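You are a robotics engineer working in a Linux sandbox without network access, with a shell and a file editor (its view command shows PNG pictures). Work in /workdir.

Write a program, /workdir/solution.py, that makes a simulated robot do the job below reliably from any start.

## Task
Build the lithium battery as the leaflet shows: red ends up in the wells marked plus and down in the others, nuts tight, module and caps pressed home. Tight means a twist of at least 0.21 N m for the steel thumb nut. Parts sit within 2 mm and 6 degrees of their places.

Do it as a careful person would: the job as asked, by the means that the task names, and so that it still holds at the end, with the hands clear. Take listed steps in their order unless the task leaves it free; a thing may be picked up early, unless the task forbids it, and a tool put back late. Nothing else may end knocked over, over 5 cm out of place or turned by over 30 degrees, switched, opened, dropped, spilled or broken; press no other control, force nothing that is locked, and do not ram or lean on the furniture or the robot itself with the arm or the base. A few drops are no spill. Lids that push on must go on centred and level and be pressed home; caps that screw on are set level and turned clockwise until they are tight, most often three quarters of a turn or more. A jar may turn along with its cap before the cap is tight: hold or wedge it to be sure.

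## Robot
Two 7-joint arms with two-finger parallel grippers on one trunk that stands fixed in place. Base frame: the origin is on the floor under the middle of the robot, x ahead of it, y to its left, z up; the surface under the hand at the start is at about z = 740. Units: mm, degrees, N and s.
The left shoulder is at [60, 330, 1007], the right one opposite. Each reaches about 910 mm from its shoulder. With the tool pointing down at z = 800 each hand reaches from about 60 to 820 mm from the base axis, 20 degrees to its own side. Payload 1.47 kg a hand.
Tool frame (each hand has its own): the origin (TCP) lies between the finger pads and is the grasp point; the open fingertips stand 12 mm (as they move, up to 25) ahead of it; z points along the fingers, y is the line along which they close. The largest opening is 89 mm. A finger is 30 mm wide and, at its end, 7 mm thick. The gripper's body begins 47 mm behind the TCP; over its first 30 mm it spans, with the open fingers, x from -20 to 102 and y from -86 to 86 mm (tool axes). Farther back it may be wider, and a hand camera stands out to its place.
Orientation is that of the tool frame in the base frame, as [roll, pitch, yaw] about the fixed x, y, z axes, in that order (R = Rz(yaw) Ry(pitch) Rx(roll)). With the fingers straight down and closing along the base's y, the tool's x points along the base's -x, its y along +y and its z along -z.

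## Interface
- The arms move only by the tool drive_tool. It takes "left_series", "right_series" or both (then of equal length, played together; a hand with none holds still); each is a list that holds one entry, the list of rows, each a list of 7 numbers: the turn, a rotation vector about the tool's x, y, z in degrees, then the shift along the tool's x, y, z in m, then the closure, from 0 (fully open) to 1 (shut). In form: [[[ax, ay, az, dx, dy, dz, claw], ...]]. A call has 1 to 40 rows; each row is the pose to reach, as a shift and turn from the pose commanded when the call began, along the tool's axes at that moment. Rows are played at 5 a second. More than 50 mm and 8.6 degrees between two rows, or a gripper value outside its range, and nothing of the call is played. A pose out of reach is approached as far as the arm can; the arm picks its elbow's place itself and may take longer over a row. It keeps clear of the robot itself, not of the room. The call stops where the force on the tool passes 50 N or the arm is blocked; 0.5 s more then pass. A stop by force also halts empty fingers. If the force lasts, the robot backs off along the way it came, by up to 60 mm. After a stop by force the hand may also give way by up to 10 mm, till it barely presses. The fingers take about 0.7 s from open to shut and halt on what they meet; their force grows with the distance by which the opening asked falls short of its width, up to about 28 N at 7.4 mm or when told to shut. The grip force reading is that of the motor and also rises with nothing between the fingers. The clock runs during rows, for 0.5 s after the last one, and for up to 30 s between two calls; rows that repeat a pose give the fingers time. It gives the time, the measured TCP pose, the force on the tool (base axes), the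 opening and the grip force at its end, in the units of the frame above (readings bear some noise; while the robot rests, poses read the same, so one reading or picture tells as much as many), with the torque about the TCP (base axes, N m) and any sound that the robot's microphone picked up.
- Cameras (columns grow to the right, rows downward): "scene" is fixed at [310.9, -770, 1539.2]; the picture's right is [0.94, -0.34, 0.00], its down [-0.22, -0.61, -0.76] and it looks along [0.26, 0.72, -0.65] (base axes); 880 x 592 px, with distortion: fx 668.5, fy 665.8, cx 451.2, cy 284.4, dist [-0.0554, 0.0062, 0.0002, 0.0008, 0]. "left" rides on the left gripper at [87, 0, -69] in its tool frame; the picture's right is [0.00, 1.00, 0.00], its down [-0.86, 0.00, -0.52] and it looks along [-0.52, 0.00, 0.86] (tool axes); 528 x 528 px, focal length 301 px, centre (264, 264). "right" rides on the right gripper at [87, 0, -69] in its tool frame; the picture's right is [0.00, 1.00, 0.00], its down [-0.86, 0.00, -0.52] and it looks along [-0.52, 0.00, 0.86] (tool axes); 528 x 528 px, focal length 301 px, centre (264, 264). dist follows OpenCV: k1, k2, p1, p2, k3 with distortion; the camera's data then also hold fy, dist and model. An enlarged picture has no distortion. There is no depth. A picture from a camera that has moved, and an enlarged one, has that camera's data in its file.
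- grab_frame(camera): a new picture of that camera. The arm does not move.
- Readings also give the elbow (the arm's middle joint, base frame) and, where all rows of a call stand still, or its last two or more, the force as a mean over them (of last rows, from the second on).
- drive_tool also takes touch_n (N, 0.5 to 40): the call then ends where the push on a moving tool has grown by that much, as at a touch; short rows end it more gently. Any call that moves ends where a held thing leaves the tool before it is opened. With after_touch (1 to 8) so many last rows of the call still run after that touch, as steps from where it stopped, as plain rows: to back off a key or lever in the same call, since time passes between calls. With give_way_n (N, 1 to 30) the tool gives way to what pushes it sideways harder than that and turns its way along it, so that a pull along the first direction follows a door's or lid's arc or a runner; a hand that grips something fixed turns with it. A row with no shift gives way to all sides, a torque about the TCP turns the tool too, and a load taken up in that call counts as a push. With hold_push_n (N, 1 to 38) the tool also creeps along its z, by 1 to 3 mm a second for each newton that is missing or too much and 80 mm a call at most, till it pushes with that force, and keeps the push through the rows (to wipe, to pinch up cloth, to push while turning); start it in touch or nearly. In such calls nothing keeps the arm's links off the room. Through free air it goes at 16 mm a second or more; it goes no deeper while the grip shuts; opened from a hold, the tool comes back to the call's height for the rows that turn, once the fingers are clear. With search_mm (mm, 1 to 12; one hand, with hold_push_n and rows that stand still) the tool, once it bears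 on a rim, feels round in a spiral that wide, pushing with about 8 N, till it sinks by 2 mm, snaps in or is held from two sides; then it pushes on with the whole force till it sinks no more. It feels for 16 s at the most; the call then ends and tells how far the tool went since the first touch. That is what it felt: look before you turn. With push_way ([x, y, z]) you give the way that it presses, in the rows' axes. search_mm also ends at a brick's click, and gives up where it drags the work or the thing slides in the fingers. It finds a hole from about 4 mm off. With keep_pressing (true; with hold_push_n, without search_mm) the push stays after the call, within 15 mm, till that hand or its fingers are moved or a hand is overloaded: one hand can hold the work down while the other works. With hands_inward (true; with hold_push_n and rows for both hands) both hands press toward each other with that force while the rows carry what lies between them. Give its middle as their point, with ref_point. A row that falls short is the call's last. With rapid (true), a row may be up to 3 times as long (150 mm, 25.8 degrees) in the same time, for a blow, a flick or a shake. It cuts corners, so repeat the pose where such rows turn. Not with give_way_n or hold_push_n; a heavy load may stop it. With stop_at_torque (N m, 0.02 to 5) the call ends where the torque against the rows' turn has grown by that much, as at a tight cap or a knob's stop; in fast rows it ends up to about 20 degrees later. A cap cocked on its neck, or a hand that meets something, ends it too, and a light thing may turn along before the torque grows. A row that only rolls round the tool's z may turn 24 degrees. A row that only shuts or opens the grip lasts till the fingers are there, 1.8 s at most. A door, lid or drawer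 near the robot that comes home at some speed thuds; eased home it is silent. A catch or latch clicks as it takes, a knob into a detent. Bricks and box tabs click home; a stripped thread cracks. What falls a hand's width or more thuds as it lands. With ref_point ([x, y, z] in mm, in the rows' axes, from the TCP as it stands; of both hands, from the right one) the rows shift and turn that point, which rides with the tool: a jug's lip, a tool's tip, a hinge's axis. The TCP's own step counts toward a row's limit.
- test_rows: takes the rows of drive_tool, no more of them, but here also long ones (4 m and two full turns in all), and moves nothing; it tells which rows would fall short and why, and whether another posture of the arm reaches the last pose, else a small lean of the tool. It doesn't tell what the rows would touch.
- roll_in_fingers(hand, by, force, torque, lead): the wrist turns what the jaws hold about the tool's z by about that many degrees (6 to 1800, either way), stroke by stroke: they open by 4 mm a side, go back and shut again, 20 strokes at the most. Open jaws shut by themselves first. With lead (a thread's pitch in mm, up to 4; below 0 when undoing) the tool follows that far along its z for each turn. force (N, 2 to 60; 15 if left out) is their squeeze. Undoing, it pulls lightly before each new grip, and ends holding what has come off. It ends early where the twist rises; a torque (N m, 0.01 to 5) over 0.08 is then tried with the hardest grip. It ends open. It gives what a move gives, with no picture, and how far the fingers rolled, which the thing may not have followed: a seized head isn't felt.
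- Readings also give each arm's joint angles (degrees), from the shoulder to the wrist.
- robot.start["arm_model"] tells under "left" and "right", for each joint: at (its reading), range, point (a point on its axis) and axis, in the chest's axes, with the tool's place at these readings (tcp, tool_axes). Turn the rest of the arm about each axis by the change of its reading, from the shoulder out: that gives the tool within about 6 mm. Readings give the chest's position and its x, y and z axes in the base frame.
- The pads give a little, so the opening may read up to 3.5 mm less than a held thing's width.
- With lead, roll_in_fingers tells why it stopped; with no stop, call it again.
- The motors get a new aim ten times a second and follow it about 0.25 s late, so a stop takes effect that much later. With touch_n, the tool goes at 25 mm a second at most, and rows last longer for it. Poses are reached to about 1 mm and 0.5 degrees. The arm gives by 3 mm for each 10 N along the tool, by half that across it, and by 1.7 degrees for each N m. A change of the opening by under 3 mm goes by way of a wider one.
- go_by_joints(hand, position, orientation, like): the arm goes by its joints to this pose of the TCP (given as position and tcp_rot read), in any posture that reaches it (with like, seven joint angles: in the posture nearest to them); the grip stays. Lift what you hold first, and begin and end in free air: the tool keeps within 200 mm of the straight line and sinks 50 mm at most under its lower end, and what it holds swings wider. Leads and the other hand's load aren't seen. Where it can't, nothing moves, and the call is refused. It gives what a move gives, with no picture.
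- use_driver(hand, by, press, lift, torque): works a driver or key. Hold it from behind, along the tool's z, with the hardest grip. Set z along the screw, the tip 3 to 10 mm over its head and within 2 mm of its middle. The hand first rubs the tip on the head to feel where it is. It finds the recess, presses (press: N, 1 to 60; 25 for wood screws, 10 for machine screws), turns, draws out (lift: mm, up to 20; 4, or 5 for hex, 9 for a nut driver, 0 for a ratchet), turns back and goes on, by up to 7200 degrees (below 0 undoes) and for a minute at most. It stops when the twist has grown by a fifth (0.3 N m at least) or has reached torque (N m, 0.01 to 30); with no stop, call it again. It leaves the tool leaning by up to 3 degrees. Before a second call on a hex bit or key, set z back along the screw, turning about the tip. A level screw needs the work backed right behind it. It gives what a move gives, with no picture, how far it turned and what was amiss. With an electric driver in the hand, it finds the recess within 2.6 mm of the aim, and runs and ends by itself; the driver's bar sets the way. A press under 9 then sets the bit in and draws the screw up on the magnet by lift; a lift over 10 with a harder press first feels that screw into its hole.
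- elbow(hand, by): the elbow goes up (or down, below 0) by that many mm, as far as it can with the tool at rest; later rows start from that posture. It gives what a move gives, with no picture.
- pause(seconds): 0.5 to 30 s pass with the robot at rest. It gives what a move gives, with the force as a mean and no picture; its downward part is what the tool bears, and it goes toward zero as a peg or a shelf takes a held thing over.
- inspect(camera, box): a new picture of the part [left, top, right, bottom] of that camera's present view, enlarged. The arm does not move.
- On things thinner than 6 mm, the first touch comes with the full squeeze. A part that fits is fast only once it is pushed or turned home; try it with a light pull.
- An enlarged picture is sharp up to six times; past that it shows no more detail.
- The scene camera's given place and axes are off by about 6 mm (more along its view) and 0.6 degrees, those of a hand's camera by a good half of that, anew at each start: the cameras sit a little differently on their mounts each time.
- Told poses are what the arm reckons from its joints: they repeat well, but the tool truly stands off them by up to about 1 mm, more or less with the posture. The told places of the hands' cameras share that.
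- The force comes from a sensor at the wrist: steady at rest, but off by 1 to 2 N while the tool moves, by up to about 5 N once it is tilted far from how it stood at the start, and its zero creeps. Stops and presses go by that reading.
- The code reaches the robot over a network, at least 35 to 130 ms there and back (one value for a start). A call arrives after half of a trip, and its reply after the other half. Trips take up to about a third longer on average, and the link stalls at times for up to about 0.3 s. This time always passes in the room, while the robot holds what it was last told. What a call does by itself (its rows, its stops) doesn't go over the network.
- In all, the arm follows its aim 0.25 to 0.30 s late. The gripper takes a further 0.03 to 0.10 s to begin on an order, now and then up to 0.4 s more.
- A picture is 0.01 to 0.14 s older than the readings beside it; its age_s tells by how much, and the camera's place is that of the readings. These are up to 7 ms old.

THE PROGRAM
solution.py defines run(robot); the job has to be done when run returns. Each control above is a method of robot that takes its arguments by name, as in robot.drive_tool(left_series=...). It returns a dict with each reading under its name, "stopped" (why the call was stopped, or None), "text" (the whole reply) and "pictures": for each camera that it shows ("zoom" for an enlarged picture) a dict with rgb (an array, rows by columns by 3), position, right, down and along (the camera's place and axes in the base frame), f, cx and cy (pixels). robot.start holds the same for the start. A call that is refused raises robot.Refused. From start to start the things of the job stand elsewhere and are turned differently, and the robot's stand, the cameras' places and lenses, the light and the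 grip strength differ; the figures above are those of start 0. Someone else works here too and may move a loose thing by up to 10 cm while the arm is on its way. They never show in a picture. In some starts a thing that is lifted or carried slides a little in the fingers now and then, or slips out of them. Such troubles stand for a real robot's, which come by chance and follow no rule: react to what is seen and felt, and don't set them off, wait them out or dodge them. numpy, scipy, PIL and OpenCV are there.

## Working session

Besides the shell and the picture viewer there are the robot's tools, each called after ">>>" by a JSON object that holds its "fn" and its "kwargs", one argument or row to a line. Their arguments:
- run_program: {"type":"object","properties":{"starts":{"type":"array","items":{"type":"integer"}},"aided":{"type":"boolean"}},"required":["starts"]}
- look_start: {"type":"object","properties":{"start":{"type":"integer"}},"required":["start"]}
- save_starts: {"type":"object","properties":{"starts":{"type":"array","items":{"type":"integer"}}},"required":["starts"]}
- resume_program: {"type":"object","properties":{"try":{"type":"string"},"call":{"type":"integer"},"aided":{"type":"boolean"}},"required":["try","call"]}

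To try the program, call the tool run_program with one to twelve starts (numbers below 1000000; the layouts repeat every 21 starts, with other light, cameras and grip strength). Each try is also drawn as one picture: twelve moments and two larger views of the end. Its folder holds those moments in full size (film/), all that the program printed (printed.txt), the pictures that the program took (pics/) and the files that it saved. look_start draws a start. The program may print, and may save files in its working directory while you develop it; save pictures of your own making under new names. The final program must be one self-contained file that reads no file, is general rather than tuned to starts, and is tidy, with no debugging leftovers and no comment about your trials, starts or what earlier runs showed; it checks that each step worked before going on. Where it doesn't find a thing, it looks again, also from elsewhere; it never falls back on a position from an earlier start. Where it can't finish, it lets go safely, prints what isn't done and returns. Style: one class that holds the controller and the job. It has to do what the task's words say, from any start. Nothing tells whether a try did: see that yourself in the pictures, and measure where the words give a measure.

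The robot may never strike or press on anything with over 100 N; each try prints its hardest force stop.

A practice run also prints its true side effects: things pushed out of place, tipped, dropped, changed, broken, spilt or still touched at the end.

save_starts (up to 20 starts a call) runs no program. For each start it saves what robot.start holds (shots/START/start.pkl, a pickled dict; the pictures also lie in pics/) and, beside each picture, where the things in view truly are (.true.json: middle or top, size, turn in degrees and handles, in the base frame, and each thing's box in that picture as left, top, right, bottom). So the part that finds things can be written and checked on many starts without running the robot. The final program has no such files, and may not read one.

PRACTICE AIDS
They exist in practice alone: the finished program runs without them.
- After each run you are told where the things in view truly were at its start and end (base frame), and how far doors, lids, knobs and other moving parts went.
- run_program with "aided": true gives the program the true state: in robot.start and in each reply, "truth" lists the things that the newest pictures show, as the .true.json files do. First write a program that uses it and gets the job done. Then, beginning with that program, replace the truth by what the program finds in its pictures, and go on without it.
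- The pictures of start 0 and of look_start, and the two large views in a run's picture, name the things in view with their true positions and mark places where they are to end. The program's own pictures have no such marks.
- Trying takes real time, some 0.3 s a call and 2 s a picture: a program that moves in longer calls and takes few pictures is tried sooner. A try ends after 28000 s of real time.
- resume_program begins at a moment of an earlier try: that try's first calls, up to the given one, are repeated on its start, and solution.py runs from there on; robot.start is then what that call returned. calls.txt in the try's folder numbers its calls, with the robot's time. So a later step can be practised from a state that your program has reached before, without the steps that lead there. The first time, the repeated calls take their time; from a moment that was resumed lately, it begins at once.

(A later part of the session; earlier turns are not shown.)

```bash
cd /workdir; cat src/d_find.py src/e_look.py
```

```text
    def floor(self, points):
        """The height of the bare table or tray under points."""
        board, on_tray = SHAPES["tray"].solids[0], np.ones(points.shape[:-1], bool)
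        for tray in self.of_kind("tray"):
            on_tray = (abs(placed(inverse(tray.pose), points)[..., :2]) < board[3:5]).all(-1)
        return TABLE + 2 * board[5] * on_tray

    def of_kind(self, kind):
        return [thing for thing in self.things if thing.kind == kind]

    def forget(self, thing):
        self.things = [other for other in self.things if other is not thing]

    def stands_out(self, model, spots, view):
        """How much more of the model's cue colour each spot shows than its surroundings."""
        self.stay_in_touch()
        around, back = turned(Z, np.arange(0, 360, 45))[:, :3, 0], inverse(self.camera(view))
        probes = np.r_[[0 * Z], around[::2] * model.step, around * 1.25 * model.size]
        points, strength = placed(back, spots), np.zeros(len(spots))
        inside = np.flatnonzero(np.isfinite(self.colours(view, points)[:, 0]))
        for batch in np.array_split(inside, len(inside) // 20000 + 1):
            values = self.colours(view, points[batch, None] + spun(back, probes))
            steps = self.contrast(values[:, :5, None] - values[:, None, 5:], model.cue)
            strength[batch] = np.nan_to_num(np.sort(steps, -1)[..., 2]).max(-1)
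        return strength

    def spots(self, model, centre, radius):
        """The places near a point where a thing may rest on the floor or, if it has fallen, have its middle."""
        spots = lattice(*[c + np.arange(-r, r + 1, model.step) for c, r in zip(centre, np.resize(radius, 2))], [0.0])
        spots = spots[spots[:, 0] > self.brink + 5]
        floor = self.floor(spots) if model.kind not in ("tray", "leaflet") else np.full(len(spots), TABLE)
        relief = relief_of([thing for thing in self.things if not (model.fallen and thing.kind == "leaflet")])
        if not model.fallen:
            return (spots + np.outer(floor, Z))[(under(relief, spots, 6) < floor + 12.5) | (model.cue is None)]
        supports = np.array([under(relief, spots, int(share * model.size)) for share in (0, 0.3, 0.6, 1)])
        heights, levels = -spun(model.rests, model.hull)[..., 2].min(1), np.arange(TABLE, CRUISE + 20, model.step)
        above = levels - supports[..., None]
        held = ((above > heights.min() - model.step / 2) & (above < heights.max() + model.step / 2)).any(0)
        spot, level = np.nonzero(held & (supports[-1] > floor + 2)[:, None])
        return spots[spot] + np.outer(levels[level], Z)

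    def candidates(self, model, views, centre, radius):
        """Spots and turns in which a thing may rest, how well each pair explains the views, and each spot's promise."""
        spots = self.spots(model, centre, radius)
        turns, cues = model.rests.copy(), np.ones(len(spots))
        turns[:, 2, 3] = 0 if model.fallen else -spun(turns, model.hull)[..., 2].min(1)
        known = [(thing.kind, placed(thing.pose, corners)) for thing in self.things for corners in thing.shape.corners
                 if not (model.fallen and thing.kind in BASES)]
        known = [points for name, points in known if name != "tray" or points[:, 2].max() > TRAY_TOP + 8]
        views = [self.blanked(view, known) for view in views]
        if model.cue is not None and len(spots):
            alike = [placed(self.holder.pose @ seat, model.hull) for kind, seat in self.seated if kind == model.kind]
            cues = [self.stands_out(model, spots + turns[:, 2, 3].mean() * Z, self.blanked(view, alike)) for view in views]
            cues = np.sort(cues, 0)[-2:].sum(0)
            best = np.argsort(-cues)[:min(200000 // len(turns), (cues > 0.3).sum())]
            spots, cues = spots[best], cues[best]
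        scores = self.evidence(model, turns, spots, views, 0.7 * model.step)
        return spots, turns, scores, scores.max(1) * np.sqrt(np.clip(cues, 1, 6))

    def trials(self, model, views, count, spots, turns, scores, promise):
        """The best fit in each of the most promising places."""
        trials, axes = [], turns[:, :3, [2] if model.rotary else [0, 2]].swapaxes(1, 2)
        for tries in range(14 + 2 * count):
            enough = tries > (1 if model.size > 100 else 2 + 2 * count) and sum(t.quality > 0.7 for t in trials) >= count
            if enough or promise.max(initial=0) < 0.1:
                break
            near = np.flatnonzero(length(spots - spots[promise.argmax()]) < 0.5 * model.size + 2 * model.step)
            local, least, rivals = scores[near], 0.6 * scores[near].max(), []
            scores[near], promise[near] = 0, 0
            while len(rivals) < (6 if count < 3 else 3) and local.max() > least:
                spot, turn = np.unravel_index(local.argmax(), local.shape)
                rivals.append(self.polish(model, shifted(spots[near[spot]]) @ turns[turn], views))
                same_place = length((spots[near] - spots[near[spot]]) * (1, 1, 3)) < 30
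                local[np.ix_(same_place, angle_between(axes, axes[turn]).max(1) < min(9 * model.step, 32))] = 0
            trials += sorted(filter(self.possible, rivals), key=lambda thing: thing.merit)[-1:]
        return trials

    def search(self, models, views, centre, radius, count=1):
        """Up to `count` further things like one of the models that the views show within `radius` of a point."""
        found, trials = [], []
        for model in models:
            trials += self.trials(model, views, count, *self.candidates(model, views, centre, radius))
        for trial in trials:
            trial.merit *= 0.4 ** sum(length(trial.pose[:3, 3] - place) < 15 for place in self.mistaken)
        for trial in sorted(trials, key=lambda trial: -trial.merit):
            if len(found) < count and not any(self.overlap(trial, thing) for thing in found):
                found.append(trial)
        return found

    def models(self, kind):
        """The ways to look for a thing: once the work has begun, a part may also have fallen anyhow."""
        return [SHAPES[kind], FALLEN[kind]] if self.surveys > 1 and kind in FALLEN else [SHAPES[kind]]

    def polish(self, model, pose, views):
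        """Refines a rough pose on its rest, or off it where that fits clearly better."""
        spots = pose[:3, 3] + lattice(*[np.linspace(-0.6, 0.6, 5) * model.step] * 2, [0])
        turns = turned(Z, np.linspace(-1, 1, 7) * np.degrees(1.2 * model.step / model.size)) @ shifted(-pose[:3, 3]) @ pose
        scores = self.evidence(model, turns, spots, views, 0.4 * model.step)
        spot, turn = np.unravel_index(scores.argmax(), scores.shape)
        thing = Record(kind=model.kind, shape=model, pose=shifted(spots[spot]) @ turns[turn], examined=False)
        self.fit([thing], views, *((model.step, LOOSE) if model.fallen else (0.6 * model.step, RESTING)))
        if model.kind in FALLEN and 0.25 < thing.quality < 0.85:
            leaning = varied(thing)
            self.fit([leaning], views, model.step, LOOSE)
            if leaning.quality > max(thing.quality + 0.12, 0.6):
                return leaning
        return thing

    def possible(self, thing):
        return (thing.quality > 0.45 and thing.seen > 12 and thing.pose[0, 3] > self.brink
                and not any(self.overlap(thing, other) for other in self.things))

    @staticmethod
    def overlap(thing, other):
        """Whether a good part of a thing lies inside another."""
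        points = placed(inverse(other.pose) @ thing.pose, 0.7 * thing.shape.hull)
        solids = other.shape.solids[:1 if other.kind == "tray" else None, None]
        offsets = abs(points - solids[..., :3]) / solids[..., 3:6]
        inside = (offsets < 1).all(-1) & (length(offsets[..., :2]) * solids[..., 6] < 1)
        return inside.any(0).mean() > 0.12


    def follow(self, thing, views, reach=4, doubt=RESTING, axes=np.eye(4), least=0.5):
        """Refits a thing where it was.  True if it is there, False if not, None if the views show too little of it."""
        before = thing.pose
        self.fit([thing], views, reach, doubt, axes)
        if thing.seen < 16 or thing.quality < least:
            thing.pose = before
        return None if thing.seen < 16 else bool(thing.quality >= least)

    # ------------------------------------------------------------ looking around

    def look(self, centre=None, radius=None):
        """A view from the working hand's camera, enlarged to a ball around a point if one is given."""
        if not self.settled:
            self.call("pause", seconds=0.5)
        eye = self.eye[self.hand]
        middle, half = np.full(2, eye.half), eye.half
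        if centre is not None:
            local = placed(inverse(self.tool() @ eye.pose @ self.mount[self.hand]), centre)
            half = int(np.clip(eye.f * radius / local[2], eye.half / 6, eye.half))
            middle = np.clip(middle + local[:2] * eye.f / local[2], half, 2 * eye.half - half).round()
        box = np.r_[middle - half, middle + half].astype(int).tolist()
        picture = self.call("inspect", camera=self.hand, box=box)["pictures"]["zoom"]
        return self.make_view(picture, self.hand, self.tool(), float(self.read("finger_gap")))

    def look_at(self, thing, margin=30):
        return self.look(thing.pose[:3, 3], thing.shape.size + margin)

    def bearing(self, point):
        """The heading in which the arm stretches out toward a point."""
        return np.degrees(np.arctan2(*(point - self.arms[self.hand].points[1])[1::-1]))

    def aim(self, target, distance, heading, tilt, thing=None):
        """Points the camera at a target from a free and unhidden place, near to a wished heading and tilt.

        The heading counts from the way that the arm stretches out.
        """
        arm, eye, relief = self.arms[self.hand], self.eye[self.hand].pose, self.relief_without(thing)
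        choices = lattice(np.arange(-120, 121, 15), np.arange(-15, 61, 7.5))
        tools = tool_at(target, self.bearing(target) + choices[:, 0], choices[:, 1]) @ shifted(-placed(eye, distance * Z))
        joints = postures(arm, tools)
        tools, choices, joints = (values[np.isfinite(joints[:, 0])] for values in (tools, choices, joints))
        sight = np.linspace(target, (tools @ eye)[:, :3, 3], 40)[3:]
        free = ((clearance(relief_of(self.things), tools, self.outside(), 20) > 25)
                & (self.room(self.hand, joints, relief) > 10) & (self.spacing(self.hand, joints) > 10))
        if not free.any():
            raise Trouble(f"the {self.hand} camera cannot be aimed at {target.round()}")
        cost = length((choices - (heading, tilt)) / (30, 15)) + 4 * (under(relief, sight, 8) > sight[..., 2]).any(0)
        self.travel(tools[free][cost[free].argmin()])

    def use_nearer(self, point):
        if length((point - self.arms[self.hand].points[1])[:2]) > 560:
            self.use(min(HANDS, key=lambda hand: length(point - self.arms[hand].points[1])))

    def unfold(self):
        """Takes both arms out of their first postures, the left one away from the wall beside it."""
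        self.hand = "right"
        self.go(postures(self.arms["right"], tool_at((450, -200, 1190), 0, 10)))
        self.hand = "left"
        self.go(self.read("joint angles") + (20, 0, 0, 0, 0, 0, 30))
        self.go(postures(self.arms["left"], tool_at((520, 200, 1100))))
        self.go(self.arms["left"].rest)

    def find_station(self):
        """Finds the holder and its lid, and calibrates the cameras on them."""
        self.hand, views = "right", []
        for place in ((450, -200, 1190), (560, -60, 1150), (400, 0, 1150), (600, -250, 1150)):
            if views:
                self.travel(tool_at(place, 0, 10))
            views.append(self.look())
            self.things = []
            for holder in self.search([SHAPES["holder"]], views, (590, -10), 200):
                self.things = [holder]
                self.things += self.search([SHAPES["lid"]], views, placed(holder.pose, -160 * X)[:2], 170)
            if len(self.things) == 2:
                break
        else:
            raise Trouble("the holder and its lid were not found")
        self.holder, lid = self.things
        self.walls, self.brink = self.holder.pose[:2, 3] + (355, 575), self.holder.pose[0, 3] - 285
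        for hand in HANDS[::-1]:
            self.use(hand)
            views = []
            for thing, heading, tilt in ((lid, 90, 7), (lid, 0, 0), (self.holder, 0, 38), (lid, -90, 7)):
                self.aim(thing.pose[:3, 3] + 20 * Z, 330, heading, tilt, thing)
                views.append(self.look_at(thing, 60))
            for reach in (10, 4):
                for thing in self.things:
                    thing.pose = levelled(thing.pose, TRAY_TOP)
                self.fit(self.things, views, reach, RESTING, hand=hand)
            self.align_readings(views)

    def align_readings(self, views):
        """Splits the offset between told camera and told tool into the camera's place and a bias of the readings."""
        slopes = np.vstack([np.c_[view.tool[:3, :3], X, Y] for view in views])
        offsets = np.concatenate([(view.told - view.tool)[:3, 3] for view in views])
        self.eye[self.hand].pose[:3, 3], self.bias[self.hand][:2] = np.split(np.linalg.lstsq(slopes, offsets)[0], [3])

    def survey(self):
        """Looks over the table, from other places each time, and returns the things that it newly finds."""
        aside, wishes = SURVEYS[self.surveys % len(SURVEYS)]
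        self.surveys += 1
        views, middle = [], self.holder.pose[:3, 3] - 55 * X
        for tray in self.of_kind("tray"):
            middle = tray.pose[:3, 3] + 20 * X
        for hand in (self.hand, OTHER[self.hand]):
            self.use(hand)
            self.open_to(WIDEST)
            centre = middle + np.sign(self.arms[hand].points[1, 1]) * aside * Y
            for heading, tilt in wishes:
                self.aim(centre + 90 * Z, 450, heading, tilt)
                views += [self.look()] + [self.look(centre + offset, 140) for offset in lattice((-120, 120), (-120, 120), [0])]
        for thing in list(self.things):
            if thing is not self.holder and self.follow(thing, views) is False:
                self.forget(thing)
        self.find_holder(views)
        known = len(self.things)
        for kind, count in self.to_come.items():
            offset, radius = {"tray": (-20, 130), "leaflet": (240, (90, 350))}.get(kind, (0, (270, aside + 275)))
            if len(self.of_kind(kind)) < count:
                self.things += self.search(self.models(kind), views, (middle + offset * X)[:2], radius,
                                           count - len(self.of_kind(kind)))
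        return self.things[known:]

    def find_parts(self):
        """Surveys the table till all parts are known, three times at most.  What turns up late is examined."""
        for _ in range(3):
            for thing in self.survey():
                if self.surveys > 1 and thing.kind in FALLEN:
                    self.attempt(partial(self.examine, thing))
            if all(len(self.of_kind(kind)) == count for kind, count in self.to_come.items()):
                return
        if not self.of_kind("tray"):
            raise Trouble("the tray was not found")

    def find_holder(self, views):
        """Follows the holder with all that is built on it, and looks around for it if it has been moved."""
        self.holder.pose = levelled(self.holder.pose, TRAY_TOP)
        there = self.follow(self.holder, views)
        if there is False:
            self.forget(self.holder)
            found = self.search([self.holder.shape], views, self.holder.pose[:2, 3], 130)
            self.things.append(self.holder)
            if not found:
                raise Trouble("the holder is not where it was")
            self.holder.pose = found[0].pose
        return there is not None

    def examine(self, thing):
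        """Finds out from close by how a small part lies."""
        place, views = thing.pose[:3, 3], []
        self.use_nearer(place)
        self.forget(thing)
        for wishes, least in ((((50, 0), (-50, 0)), 0.78), (((-110, 7), (0, 45), (110, 7)), 0.52)):
            for heading, tilt in wishes:
                self.aim(place, 250, heading, tilt)
                views.append(self.look(place, thing.shape.size + 45))
            self.fit([thing], views, 4, LOOSE)
            models = self.models(thing.kind) + [refined(SHAPES[thing.kind])]
            rivals = [rival for model in models for rival in self.search([model], views, place[:2], 20)]
            for rival in sorted(rivals, key=lambda rival: rival.quality)[-1:]:
                if rival.quality > thing.quality - 0.12:
                    thing.pose, thing.quality, thing.seen = rival.pose, rival.quality, rival.seen
            if thing.quality > least and self.possible(thing):
                thing.examined = True
                return self.things.append(thing)
        self.mistaken.append(place)
        raise Trouble(f"the {thing.kind} is not where it was")
```

```bash
cd /workdir; cat src/f_plan.py; sed -n 1,230p src/g_job.py
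```

```text
    # ------------------------------------------------------------ planning

    def room(self, hand, joints, relief):
        """By how much each posture keeps the arm off the things, the walls and the hooks on the left wall."""
        points = bones(self.arms[hand], joints)
        above = points[:, 2:7, 2] - under(relief, points[:, 2:7], 45) - 50
        ahead, aside = np.moveaxis(self.walls - points[..., :2], -1, 0)
        return np.c_[above, ahead, aside - np.interp(ahead, (945, 1000), (0, 95))].min(1)

    def spacing(self, hand, joints):
        """By how much each posture keeps the arm off the resting one."""
        apart = length(bones(self.arms[hand], joints)[:, :, None] - self.arms[OTHER[hand]].resting)
        return (apart - np.r_[GIRTHS, [65] * 5] - GIRTHS[:, None] - 30).min((1, 2))

    def effort(self, hand, tools, points, relief, lift):
        """What it costs to come straight down to each tool pose, to take a part and to put one down; inf if it can't."""
        arm, keep = self.arms[hand], np.arange(len(tools))
        for passes in (lambda poses: clearance(relief, poses, points.tips, 2) > -3.5,
                       lambda poses: np.isfinite(postures(arm, poses) + postures(arm, raised(poses, lift)))[:, 0],
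                       lambda poses: clearance(relief, poses, points.back, 10) > 5,
                       lambda poses: clearance(relief, poses, points.front, 5) > 3,
                       lambda poses: self.room(hand, postures(arm, poses), relief) > 0,
                       lambda poses: self.room(hand, postures(arm, raised(poses, lift)), relief) > -10,
                       lambda poses: self.spacing(hand, postures(arm, raised(poses, lift))) > -10):
            keep = keep[passes(tools[keep])] if len(keep) else keep
        costs, tools = np.full((2, len(tools)), np.inf), tools[keep]
        joints = postures(arm, tools).T
        near, around = (clearance(relief, tools, points.fingers, margin) for margin in (2, 6))
        lean = angle_between(tools[:, :3, 2], -Z) / 55
        cost = (lean + lean ** 3 + 3 * abs(tools[:, 2, 1]) + (joints[0] / 65) ** 4 + (36 / joints[3]) ** 4
                + (joints[4] / 110) ** 2 + (15 / joints[5]) ** 2 + (joints[6] / 130) ** 4
                + 0.7 * (around < np.minimum(near - 3, 1.5)) + 0.25 * np.clip(3.5 - near, 0, 9)
                + 1.5 * (clearance(relief, tools, points.front, 10) < 7)
                + np.maximum(1 - self.spacing(hand, joints.T) / 40, 0))
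        for failed in self.failures:
            cost += 4 * (length((tools - failed)[:, :3, 3]) < 25) * (length((tools - failed)[:, :3, :3]).max(1) < 0.4)
        costs[:, keep] = np.where(near > [[1.5], [-3.5]], cost, np.inf)
        return costs

    @staticmethod
    def twins(kind, pose):
        """The poses that look the same as this one; a round part that lies gets some with a level y axis."""
        if SHAPES[kind].rotary and abs(pose[2, 2]) < 0.97:
            pose = pose @ turned(Z, np.degrees(np.arctan2(pose[2, 1], pose[2, 0])))
        return pose @ TWINS[kind]

    @staticmethod
    def lift(kind, pose):
        """How far a part is raised from a pose before it is carried off."""
        return max(CRUISE - placed(pose, SHAPES[kind].hull)[:, 2].min(), 50)

    def efforts(self, kind, pose, relief, wanted=True, limits=(69, 999), askew=0.62):
        """The costs of holding a part in a pose, by purpose (take, put), twin, hand and grip."""
        self.stay_in_touch()
        twins, tables = self.twins(kind, pose), []
        sizes = np.cumsum([len(way.grips) for way in PINCHES[kind]])
        for way, chosen in zip(PINCHES[kind], np.split(np.broadcast_to(wanted, (2, sizes[-1])), sizes[:-1], 1)):
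            upward = np.moveaxis(twins[:, 2, :3] @ way.grips[:, :3, :3], 0, 1)
            sound = ((-upward[..., 2] > np.cos(np.radians(limits[0]))) & (abs(upward[..., 1]) < askew)
                     & (abs(inverse(way.grips)[:, 0, 3]) < limits[1]))
            tables.append(np.full((2, len(twins), 2, len(way.grips)), np.inf))
            for side, hand in enumerate(HANDS):
                twin, grip = np.nonzero(sound & chosen[side])
                if len(grip):
                    tables[-1][:, twin, side, grip] = way.costs[grip] / 2 + self.effort(
                        hand, twins[twin] @ way.grips[grip], way.points, relief, self.lift(kind, pose))
        return np.concatenate(tables, -1)

    def parks(self, kind, relief, near):
        """Poses in which a part can be set down on free, even ground."""
        model, poses = SHAPES[kind], []
        spots = placed(self.of_kind("tray")[0].pose, lattice(np.arange(-145, 200, 15), np.arange(-450, 451, 15), [0]))
        spots[:, 2] = self.floor(spots)
        ring = turned(Z, np.arange(0, 360, 45))[:, :3, 0]
        spots = spots[(self.floor(spots[:, None] + 22 * ring) == spots[:, 2:]).all(1)
                      & (under(relief, spots, 22) < spots[:, 2] + 1)]
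        merit = sum(under(relief, spots, margin) < spots[:, 2] + 13 for margin in (30, 45, 60, 80, 100))
        merit = merit - length(spots[:, :2] - near[:2]) / 150
        for _ in range(20):
            spot = spots[merit.argmax()]
            merit[length(spots - spot) < 75] = -np.inf
            for turn in PARK_TURNS[kind]:
                pose = shifted(spot - spun(turn, model.hull)[:, 2].min() * Z) @ turn
                points = placed(pose, model.hull)
                if (under(relief, points, 6) < spot[2] + 1).all() and (self.floor(points) == spot[2]).all():
                    poses.append(pose)
        return poses

    def plan(self, things, goal, handicaps=(0,), ahead=()):
        """The first move of the cheapest way that brings one of the things to the goal, with stops if need be.

        `ahead` lists what will have been built by then; given that, the move is always one to a stop.
        """
        kind = things[0].kind
        relief = relief_of([*ahead, *(thing for thing in self.things if thing.kind != kind or not self.on_holder(thing))])
        finish = self.efforts(kind, goal, relief, limits=LEAN_LIMITS[kind])[0].min(0)
        starts = np.array([self.efforts(kind, thing.pose, self.relief_without(thing))[0].min(0) + handicap
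                           for thing, handicap in zip(things, handicaps)])
        starts[:, HANDS.index(OTHER[self.hand])] += 0.7
        stops, puts, parks, middle = [goal], np.array([finish]), None, (things[np.argmin(handicaps)].pose + goal)[:3, 3] / 2
        for depth, wanted in enumerate((None, np.isfinite(finish) | np.isfinite(starts).any(0), True)):
            if depth:
                parks = parks or self.parks(kind, relief, middle)
                tables = np.array([self.efforts(kind, park, relief, wanted, askew=0.2 if SHAPES[kind].rotary else 0.62).min(1) for park in parks])
                takes, sets = np.moveaxis(tables.reshape(-1, 2, *finish.shape), 1, 0)
                places = np.reshape(parks, (-1, 1, 1, 4, 4))[..., :3, 3]
                sets = sets + length(places - middle) / 400 + 1.5 * (places[..., 0] < self.brink + SAFELY_IN)
                stops, puts = [goal] + parks, np.r_[finish[None], sets + np.inf]
                for _ in range(depth ** 2):
                    puts[1:] = sets + (takes + puts.min(0)).min((1, 2), keepdims=True) + REGRIP_COST
            if ahead:
                puts[0] = np.inf
            totals = starts + puts.min(0)
            if totals.min() < min(handicaps) + 9 + 12 * depth:
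                break
        if not np.isfinite(totals.min()):
            raise Trouble(f"no way was found to bring the {kind} to its place")
        which, side, grip = np.unravel_index(totals.argmin(), totals.shape)
        stop, only = puts[:, side, grip].argmin(), np.zeros(finish.shape, bool)
        only[side, grip] = True
        relief = self.relief_without(things[which])
        ends = [self.twins(kind, pose)[self.efforts(kind, pose, relief, only)[purpose, :, side, grip].argmin()]
                for purpose, pose in enumerate((things[which].pose, stops[stop]))]
        way, grip = [(way, pose) for way in PINCHES[kind] for pose in way.grips][grip]
        return Record(thing=things[which], hand=HANDS[side], way=way, grip=grip, start=ends[0], end=ends[1],
                      final=stop == 0, cost=totals.min())

    def on_holder(self, thing, margin=10):
        offset = placed(inverse(self.holder.pose), thing.pose[:3, 3])
        return (abs(offset[:2]) < SHAPES["holder"].solids[0, 3:5] + margin).all()

    def relief_without(self, thing):
        return relief_of([other for other in self.things if other is not thing])

    # ------------------------------------------------------------ handling

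    @staticmethod
    def backed_off(tool, distance):
        """The tool pose raised by a distance along the planes of its pads."""
        upward = Z - tool[2, 1] * tool[:3, 1]
        return shifted(distance * upward / upward[2]) @ tool

    def come_down(self, tool, overshoot=0, target=None):
        """Comes down to a tool pose, by touch where anything is near; returns how far short of it the hand ends."""
        points, load = self.outside(), self.load and self.load.thing
        guard = np.clip(10 - clearance(self.relief_without(load), tool[None], points, 10)[0], 15, 110)
        self.move(raised(self.backed_off(tool, min(guard, 30)), max(guard - 30, 0)))
        if target and self.follow(target, [self.look_at(target)], least=0.25) is False:
            raise Trouble(f"the {target.kind} is not where it was")
        return self.feel(self.backed_off(tool, min(guard, 30)), self.backed_off(tool, -overshoot)) - overshoot

    def rise(self, height):
        start = self.backed_off(self.tool(), min(height, 30))
        self.move(start, raised(start, max(height - 30, 0)))

    def draw_back(self):
        """Raises the hand and its load to the height at which it travels."""
        self.rise(max(CRUISE - placed(self.tool(), self.outside())[:, 2].min(), 45))

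    def leave_brink(self):
        """Takes a load that stands near the table's front edge inward, as far as there is room."""
        start, relief = self.backed_off(self.tool(), 24), self.relief_without(self.load.thing)
        for inward in np.arange(self.brink + SAFELY_IN - self.load.thing.pose[0, 3], 20, -10):
            way = shifted(np.linspace(0 * X, inward * (X + Z / 3), 9)) @ start
            if (clearance(relief, way, self.outside(), 6).min() > 4
                    and np.isfinite(postures(self.arms[self.hand], way, slack=5)).all()):
                return self.move(start, way[-1])

    def carry_to(self, tool):
        """Carries the load to above a tool pose, no higher than need be, but high wherever the holder might stand."""
        self.leave_brink()
        ends, points = np.array([self.tool(), tool]), self.outside()
        zone = Record(pose=self.holder.pose, shape=Record(corners=[self.holder.shape.hull * (2.4, 1.5, 1)]))
        relief = relief_of([zone, *(thing for thing in self.things if thing is not self.load.thing)])
        lifts = np.maximum(CRUISE - placed(ends, points)[..., 2].min(1), (0, 50))
        for step in np.repeat(12 * np.eye(2), 9, axis=0):
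            route = postures(self.arms[self.hand], shifted(np.outer(lifts - step, Z)) @ ends, slack=5)
            if (lifts - step) @ step > 12 * 40 and np.isfinite(route).all() and self.leeway(route, points, relief) >= AMPLE:
                lifts = lifts - step
        if lifts[0] > 5:
            self.rise(lifts[0])
        self.travel(raised(tool, lifts[1]))

    def take(self, move):
        """Grips a part as planned, after a last look at it."""
        thing = move.thing
        self.use(move.hand)
        self.open_to(move.way.opening)
        thing.pose = move.start
        self.travel(raised(thing.pose @ move.grip, self.lift(thing.kind, thing.pose)))
        views = [self.look(), self.look_at(thing)]
        for other in list(self.things):
            near = other.kind in PINCHES and length((other.pose - thing.pose)[:3, 3]) < 170 + other.shape.size
            if near and self.follow(other, views, least=0.45 if other is thing else 0.25) is False:
                raise Trouble(f"the {other.kind} is not where it was")
        tool = thing.pose @ move.grip
        self.failures.append(tool)
        thing.examined = False
        if self.come_down(tool, target=thing) > 2.5:
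            raise Trouble(f"the fingers met something on their way to the {thing.kind}")
        self.open_to(0)
        if not max(move.way.width - 4.5, 0.8) < self.read("finger_gap") < move.way.width + 2.5:
            self.forget(thing)
            self.mistaken.append(thing.pose[:3, 3])
            raise Trouble(f"the fingers did not close on the {thing.kind}")
        slack = (inverse(self.tool()) @ tool)[:3, 3] * (1, 0, 1)
        self.load = Record(thing=thing, way=move.way, pose=shifted(slack) @ inverse(move.grip), origin=thing.pose)

    def check_load(self, views):
        """Sees how the part sits in the fingers: as it was gripped, slid down a little, or plainly otherwise.

        The divider shows only its edge and is taken to sit as it was gripped.
        """
        thing, tool = self.load.thing, self.tool()
        if thing.kind == "divider":
            return
        self.forget(thing)
        trials = [varied(thing, pose=self.backed_off(tool, -drop) @ self.load.pose) for drop in (0, 4, 8)]
        for trial in trials:
            self.fit([trial], views, 3, GRIPPED, tool)
        best = max(trials, key=lambda trial: trial.quality + 0.1 * (trial is trials[0]))
        if best.quality < 0.45:
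            best.pose = thing.pose
            self.fit([best], views, 10, SLID, tool)
        if best.seen >= 16 and best.quality > 0.7:
            thing.pose, self.load.pose = best.pose, inverse(tool) @ best.pose
        self.things.append(thing)

    def release(self):
        """Lets go of the load and draws back; returns the part."""
        thing, opening, self.load = self.load.thing, self.load.way.opening, None
        self.failures.pop()
        self.open_to(opening)
        self.draw_back()
        return thing

    def put_down(self, pose):
        self.carry_to(pose @ inverse(self.load.pose))
        self.check_load([self.look_at(self.load.thing)])
        self.come_down(pose @ inverse(self.load.pose), 2)
        self.release()

    def attempt(self, *steps):
        """Does each of the steps as far as it goes."""
        for step in steps:
            try:
                step()
            except Trouble as trouble:
                print(f"Trouble: {trouble}")

    def recover(self, trouble):
        """Puts back whatever is held, clears the hand and looks everything over again."""
        print(f"Trouble: {trouble}")
        self.attempt(self.get_clear, self.get_clear, self.let_go, self.find_parts)

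    def get_clear(self):
        if self.opening[self.hand] == 0 and not self.load:
            self.open_to(min(self.read("finger_gap") + 12, WIDEST))
        if placed(self.tool(), self.outside())[:, 2].min() < CRUISE - 5:
            self.draw_back()
        if self.load:
            self.put_down(self.load.origin)

    def choose(self, kind, goal):
        """The next move that brings a part of this kind toward the goal.  What may lie anyhow is examined first."""
        things = self.of_kind(kind)
        if not things:
            raise Trouble(f"no {kind} is in sight")
        for thing in things:
            if not thing.examined and (kind in SMALL_PARTS or kind == "cell" and abs(thing.pose[2, 2]) < 0.95):
                self.examine(thing)
        return self.plan(things, goal, [self.handicap(thing, goal) for thing in things])

    def handicap(self, thing, goal):
        """A cell that lies on the holder goes first, then those the right way up, and of them the nearest."""
        if thing.kind != "cell":
            return 0
        wrong = thing.pose[2, 2] > -0.9 if goal[2, 2] < 0 else thing.pose[2, 2] < -0.9
        return 20 * wrong + 3 * (not self.on_holder(thing, (112, 45))) - 60 * self.on_holder(thing)

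    def make_room(self):
        """Moves small parts away from beside the holder while the hand can still get at them."""
        lid = dict(SEATS)["lid"]
        built = Record(pose=self.holder.pose, shape=joined(SHAPES["holder"], SHAPES["lid"], lid))
        relief = relief_of([built, *self.of_kind("tray"), *self.of_kind("leaflet")])
        for thing in [thing for thing in self.things if thing.kind in SMALL_PARTS]:
            if length((thing.pose - built.pose)[:3, 3]) > 260 or self.efforts(thing.kind, thing.pose, relief)[0].min() < 4:
                continue
            if not thing.examined:
                self.examine(thing)
            try:
                move = self.plan([thing], built.pose @ dict(SEATS)[thing.kind], ahead=[built])
            except Trouble:
                continue
            self.take(move)
            self.put_down(move.end)

    # ------------------------------------------------------------ the job

    def line_up(self, seat):
        """Looks at the holder and at the load, and returns the tool pose that seats the one on the other."""
        views = [self.look(), self.look_at(self.load.thing)]
        self.check_load(views)
        self.find_holder(views)
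        return self.holder.pose @ seat @ inverse(self.load.pose)

    def carry(self, seat):
        """Carries the load over its seat, wherever the holder stands by then."""
        tool, self.offered = self.holder.pose @ seat @ inverse(self.load.pose), True
        for _ in range(3):
            self.carry_to(tool)
            expected, tool = tool, self.line_up(seat)
            if length((tool - expected)[:3, 3]) < 12:
                return tool
        raise Trouble("the holder does not stay in its place")

    def lower_onto(self, seat, above, within, step=4.5):
        """Lowers the load by touch till it is within a height of its seat, trying a little aside if it is not."""
        tool = self.carry(seat)
        for nudge in NUDGES:
            self.move(raised(tool, above))
            tool = shifted(nudge) @ self.line_up(seat)
            end = raised(tool, -2)
            if (self.feel(raised(tool, above - 2), end, step=step) < within + 2
                    or self.feel(end, force=8, step=1.5) < within + 2):
                return
        raise Trouble(f"the {self.load.thing.kind} does not go into its place")

    def sits(self, kind, seat):
        """Whether a part is seen in its place, from where the hand is or from two more sides; the divider from aside."""
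        for wish in (None, (0, 0), (0, 55))[kind == "divider":]:
            thing = Record(kind=kind, shape=SHAPES[kind], pose=self.holder.pose @ seat)
            if wish:
                self.aim(thing.pose[:3, 3], 280, *wish)
            views = [self.look(), self.look_at(thing)]
            self.find_holder(views)
            thing.pose = goal = self.holder.pose @ seat
            there = self.follow(thing, views, 4, (3, 3, 0.3, 2, 2, 2))
            if there and length((thing.pose - goal)[:3, 3]) < 2.5 and angle_between(thing.pose[:3, 2], goal[:3, 2]) < 5:
                return True
        return False

    def confirm(self, thing, seat):
        self.forget(thing)
        if not self.sits(thing.kind, seat):
            raise Trouble(f"the {thing.kind} does not sit in its place")
        self.attach(thing.kind, seat)

    def attach(self, kind, seat):
        """Makes a part in its place a piece of the holder."""
        self.seated.append((kind, seat))
        self.to_come[kind] -= 1
        self.offered = False
        self.holder.shape = joined(self.holder.shape, SHAPES[kind], seat)

    def fit_cell(self, seat):
        self.lower_onto(seat, 32, 4)
        self.confirm(self.release(), seat)

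    def fit_divider(self, seat):
        """Sets one corner into its slot first, and slides it against the slot's end so that the other corner clears."""
        tool = self.carry(seat)
        for nudge in NUDGES[1:4]:
```

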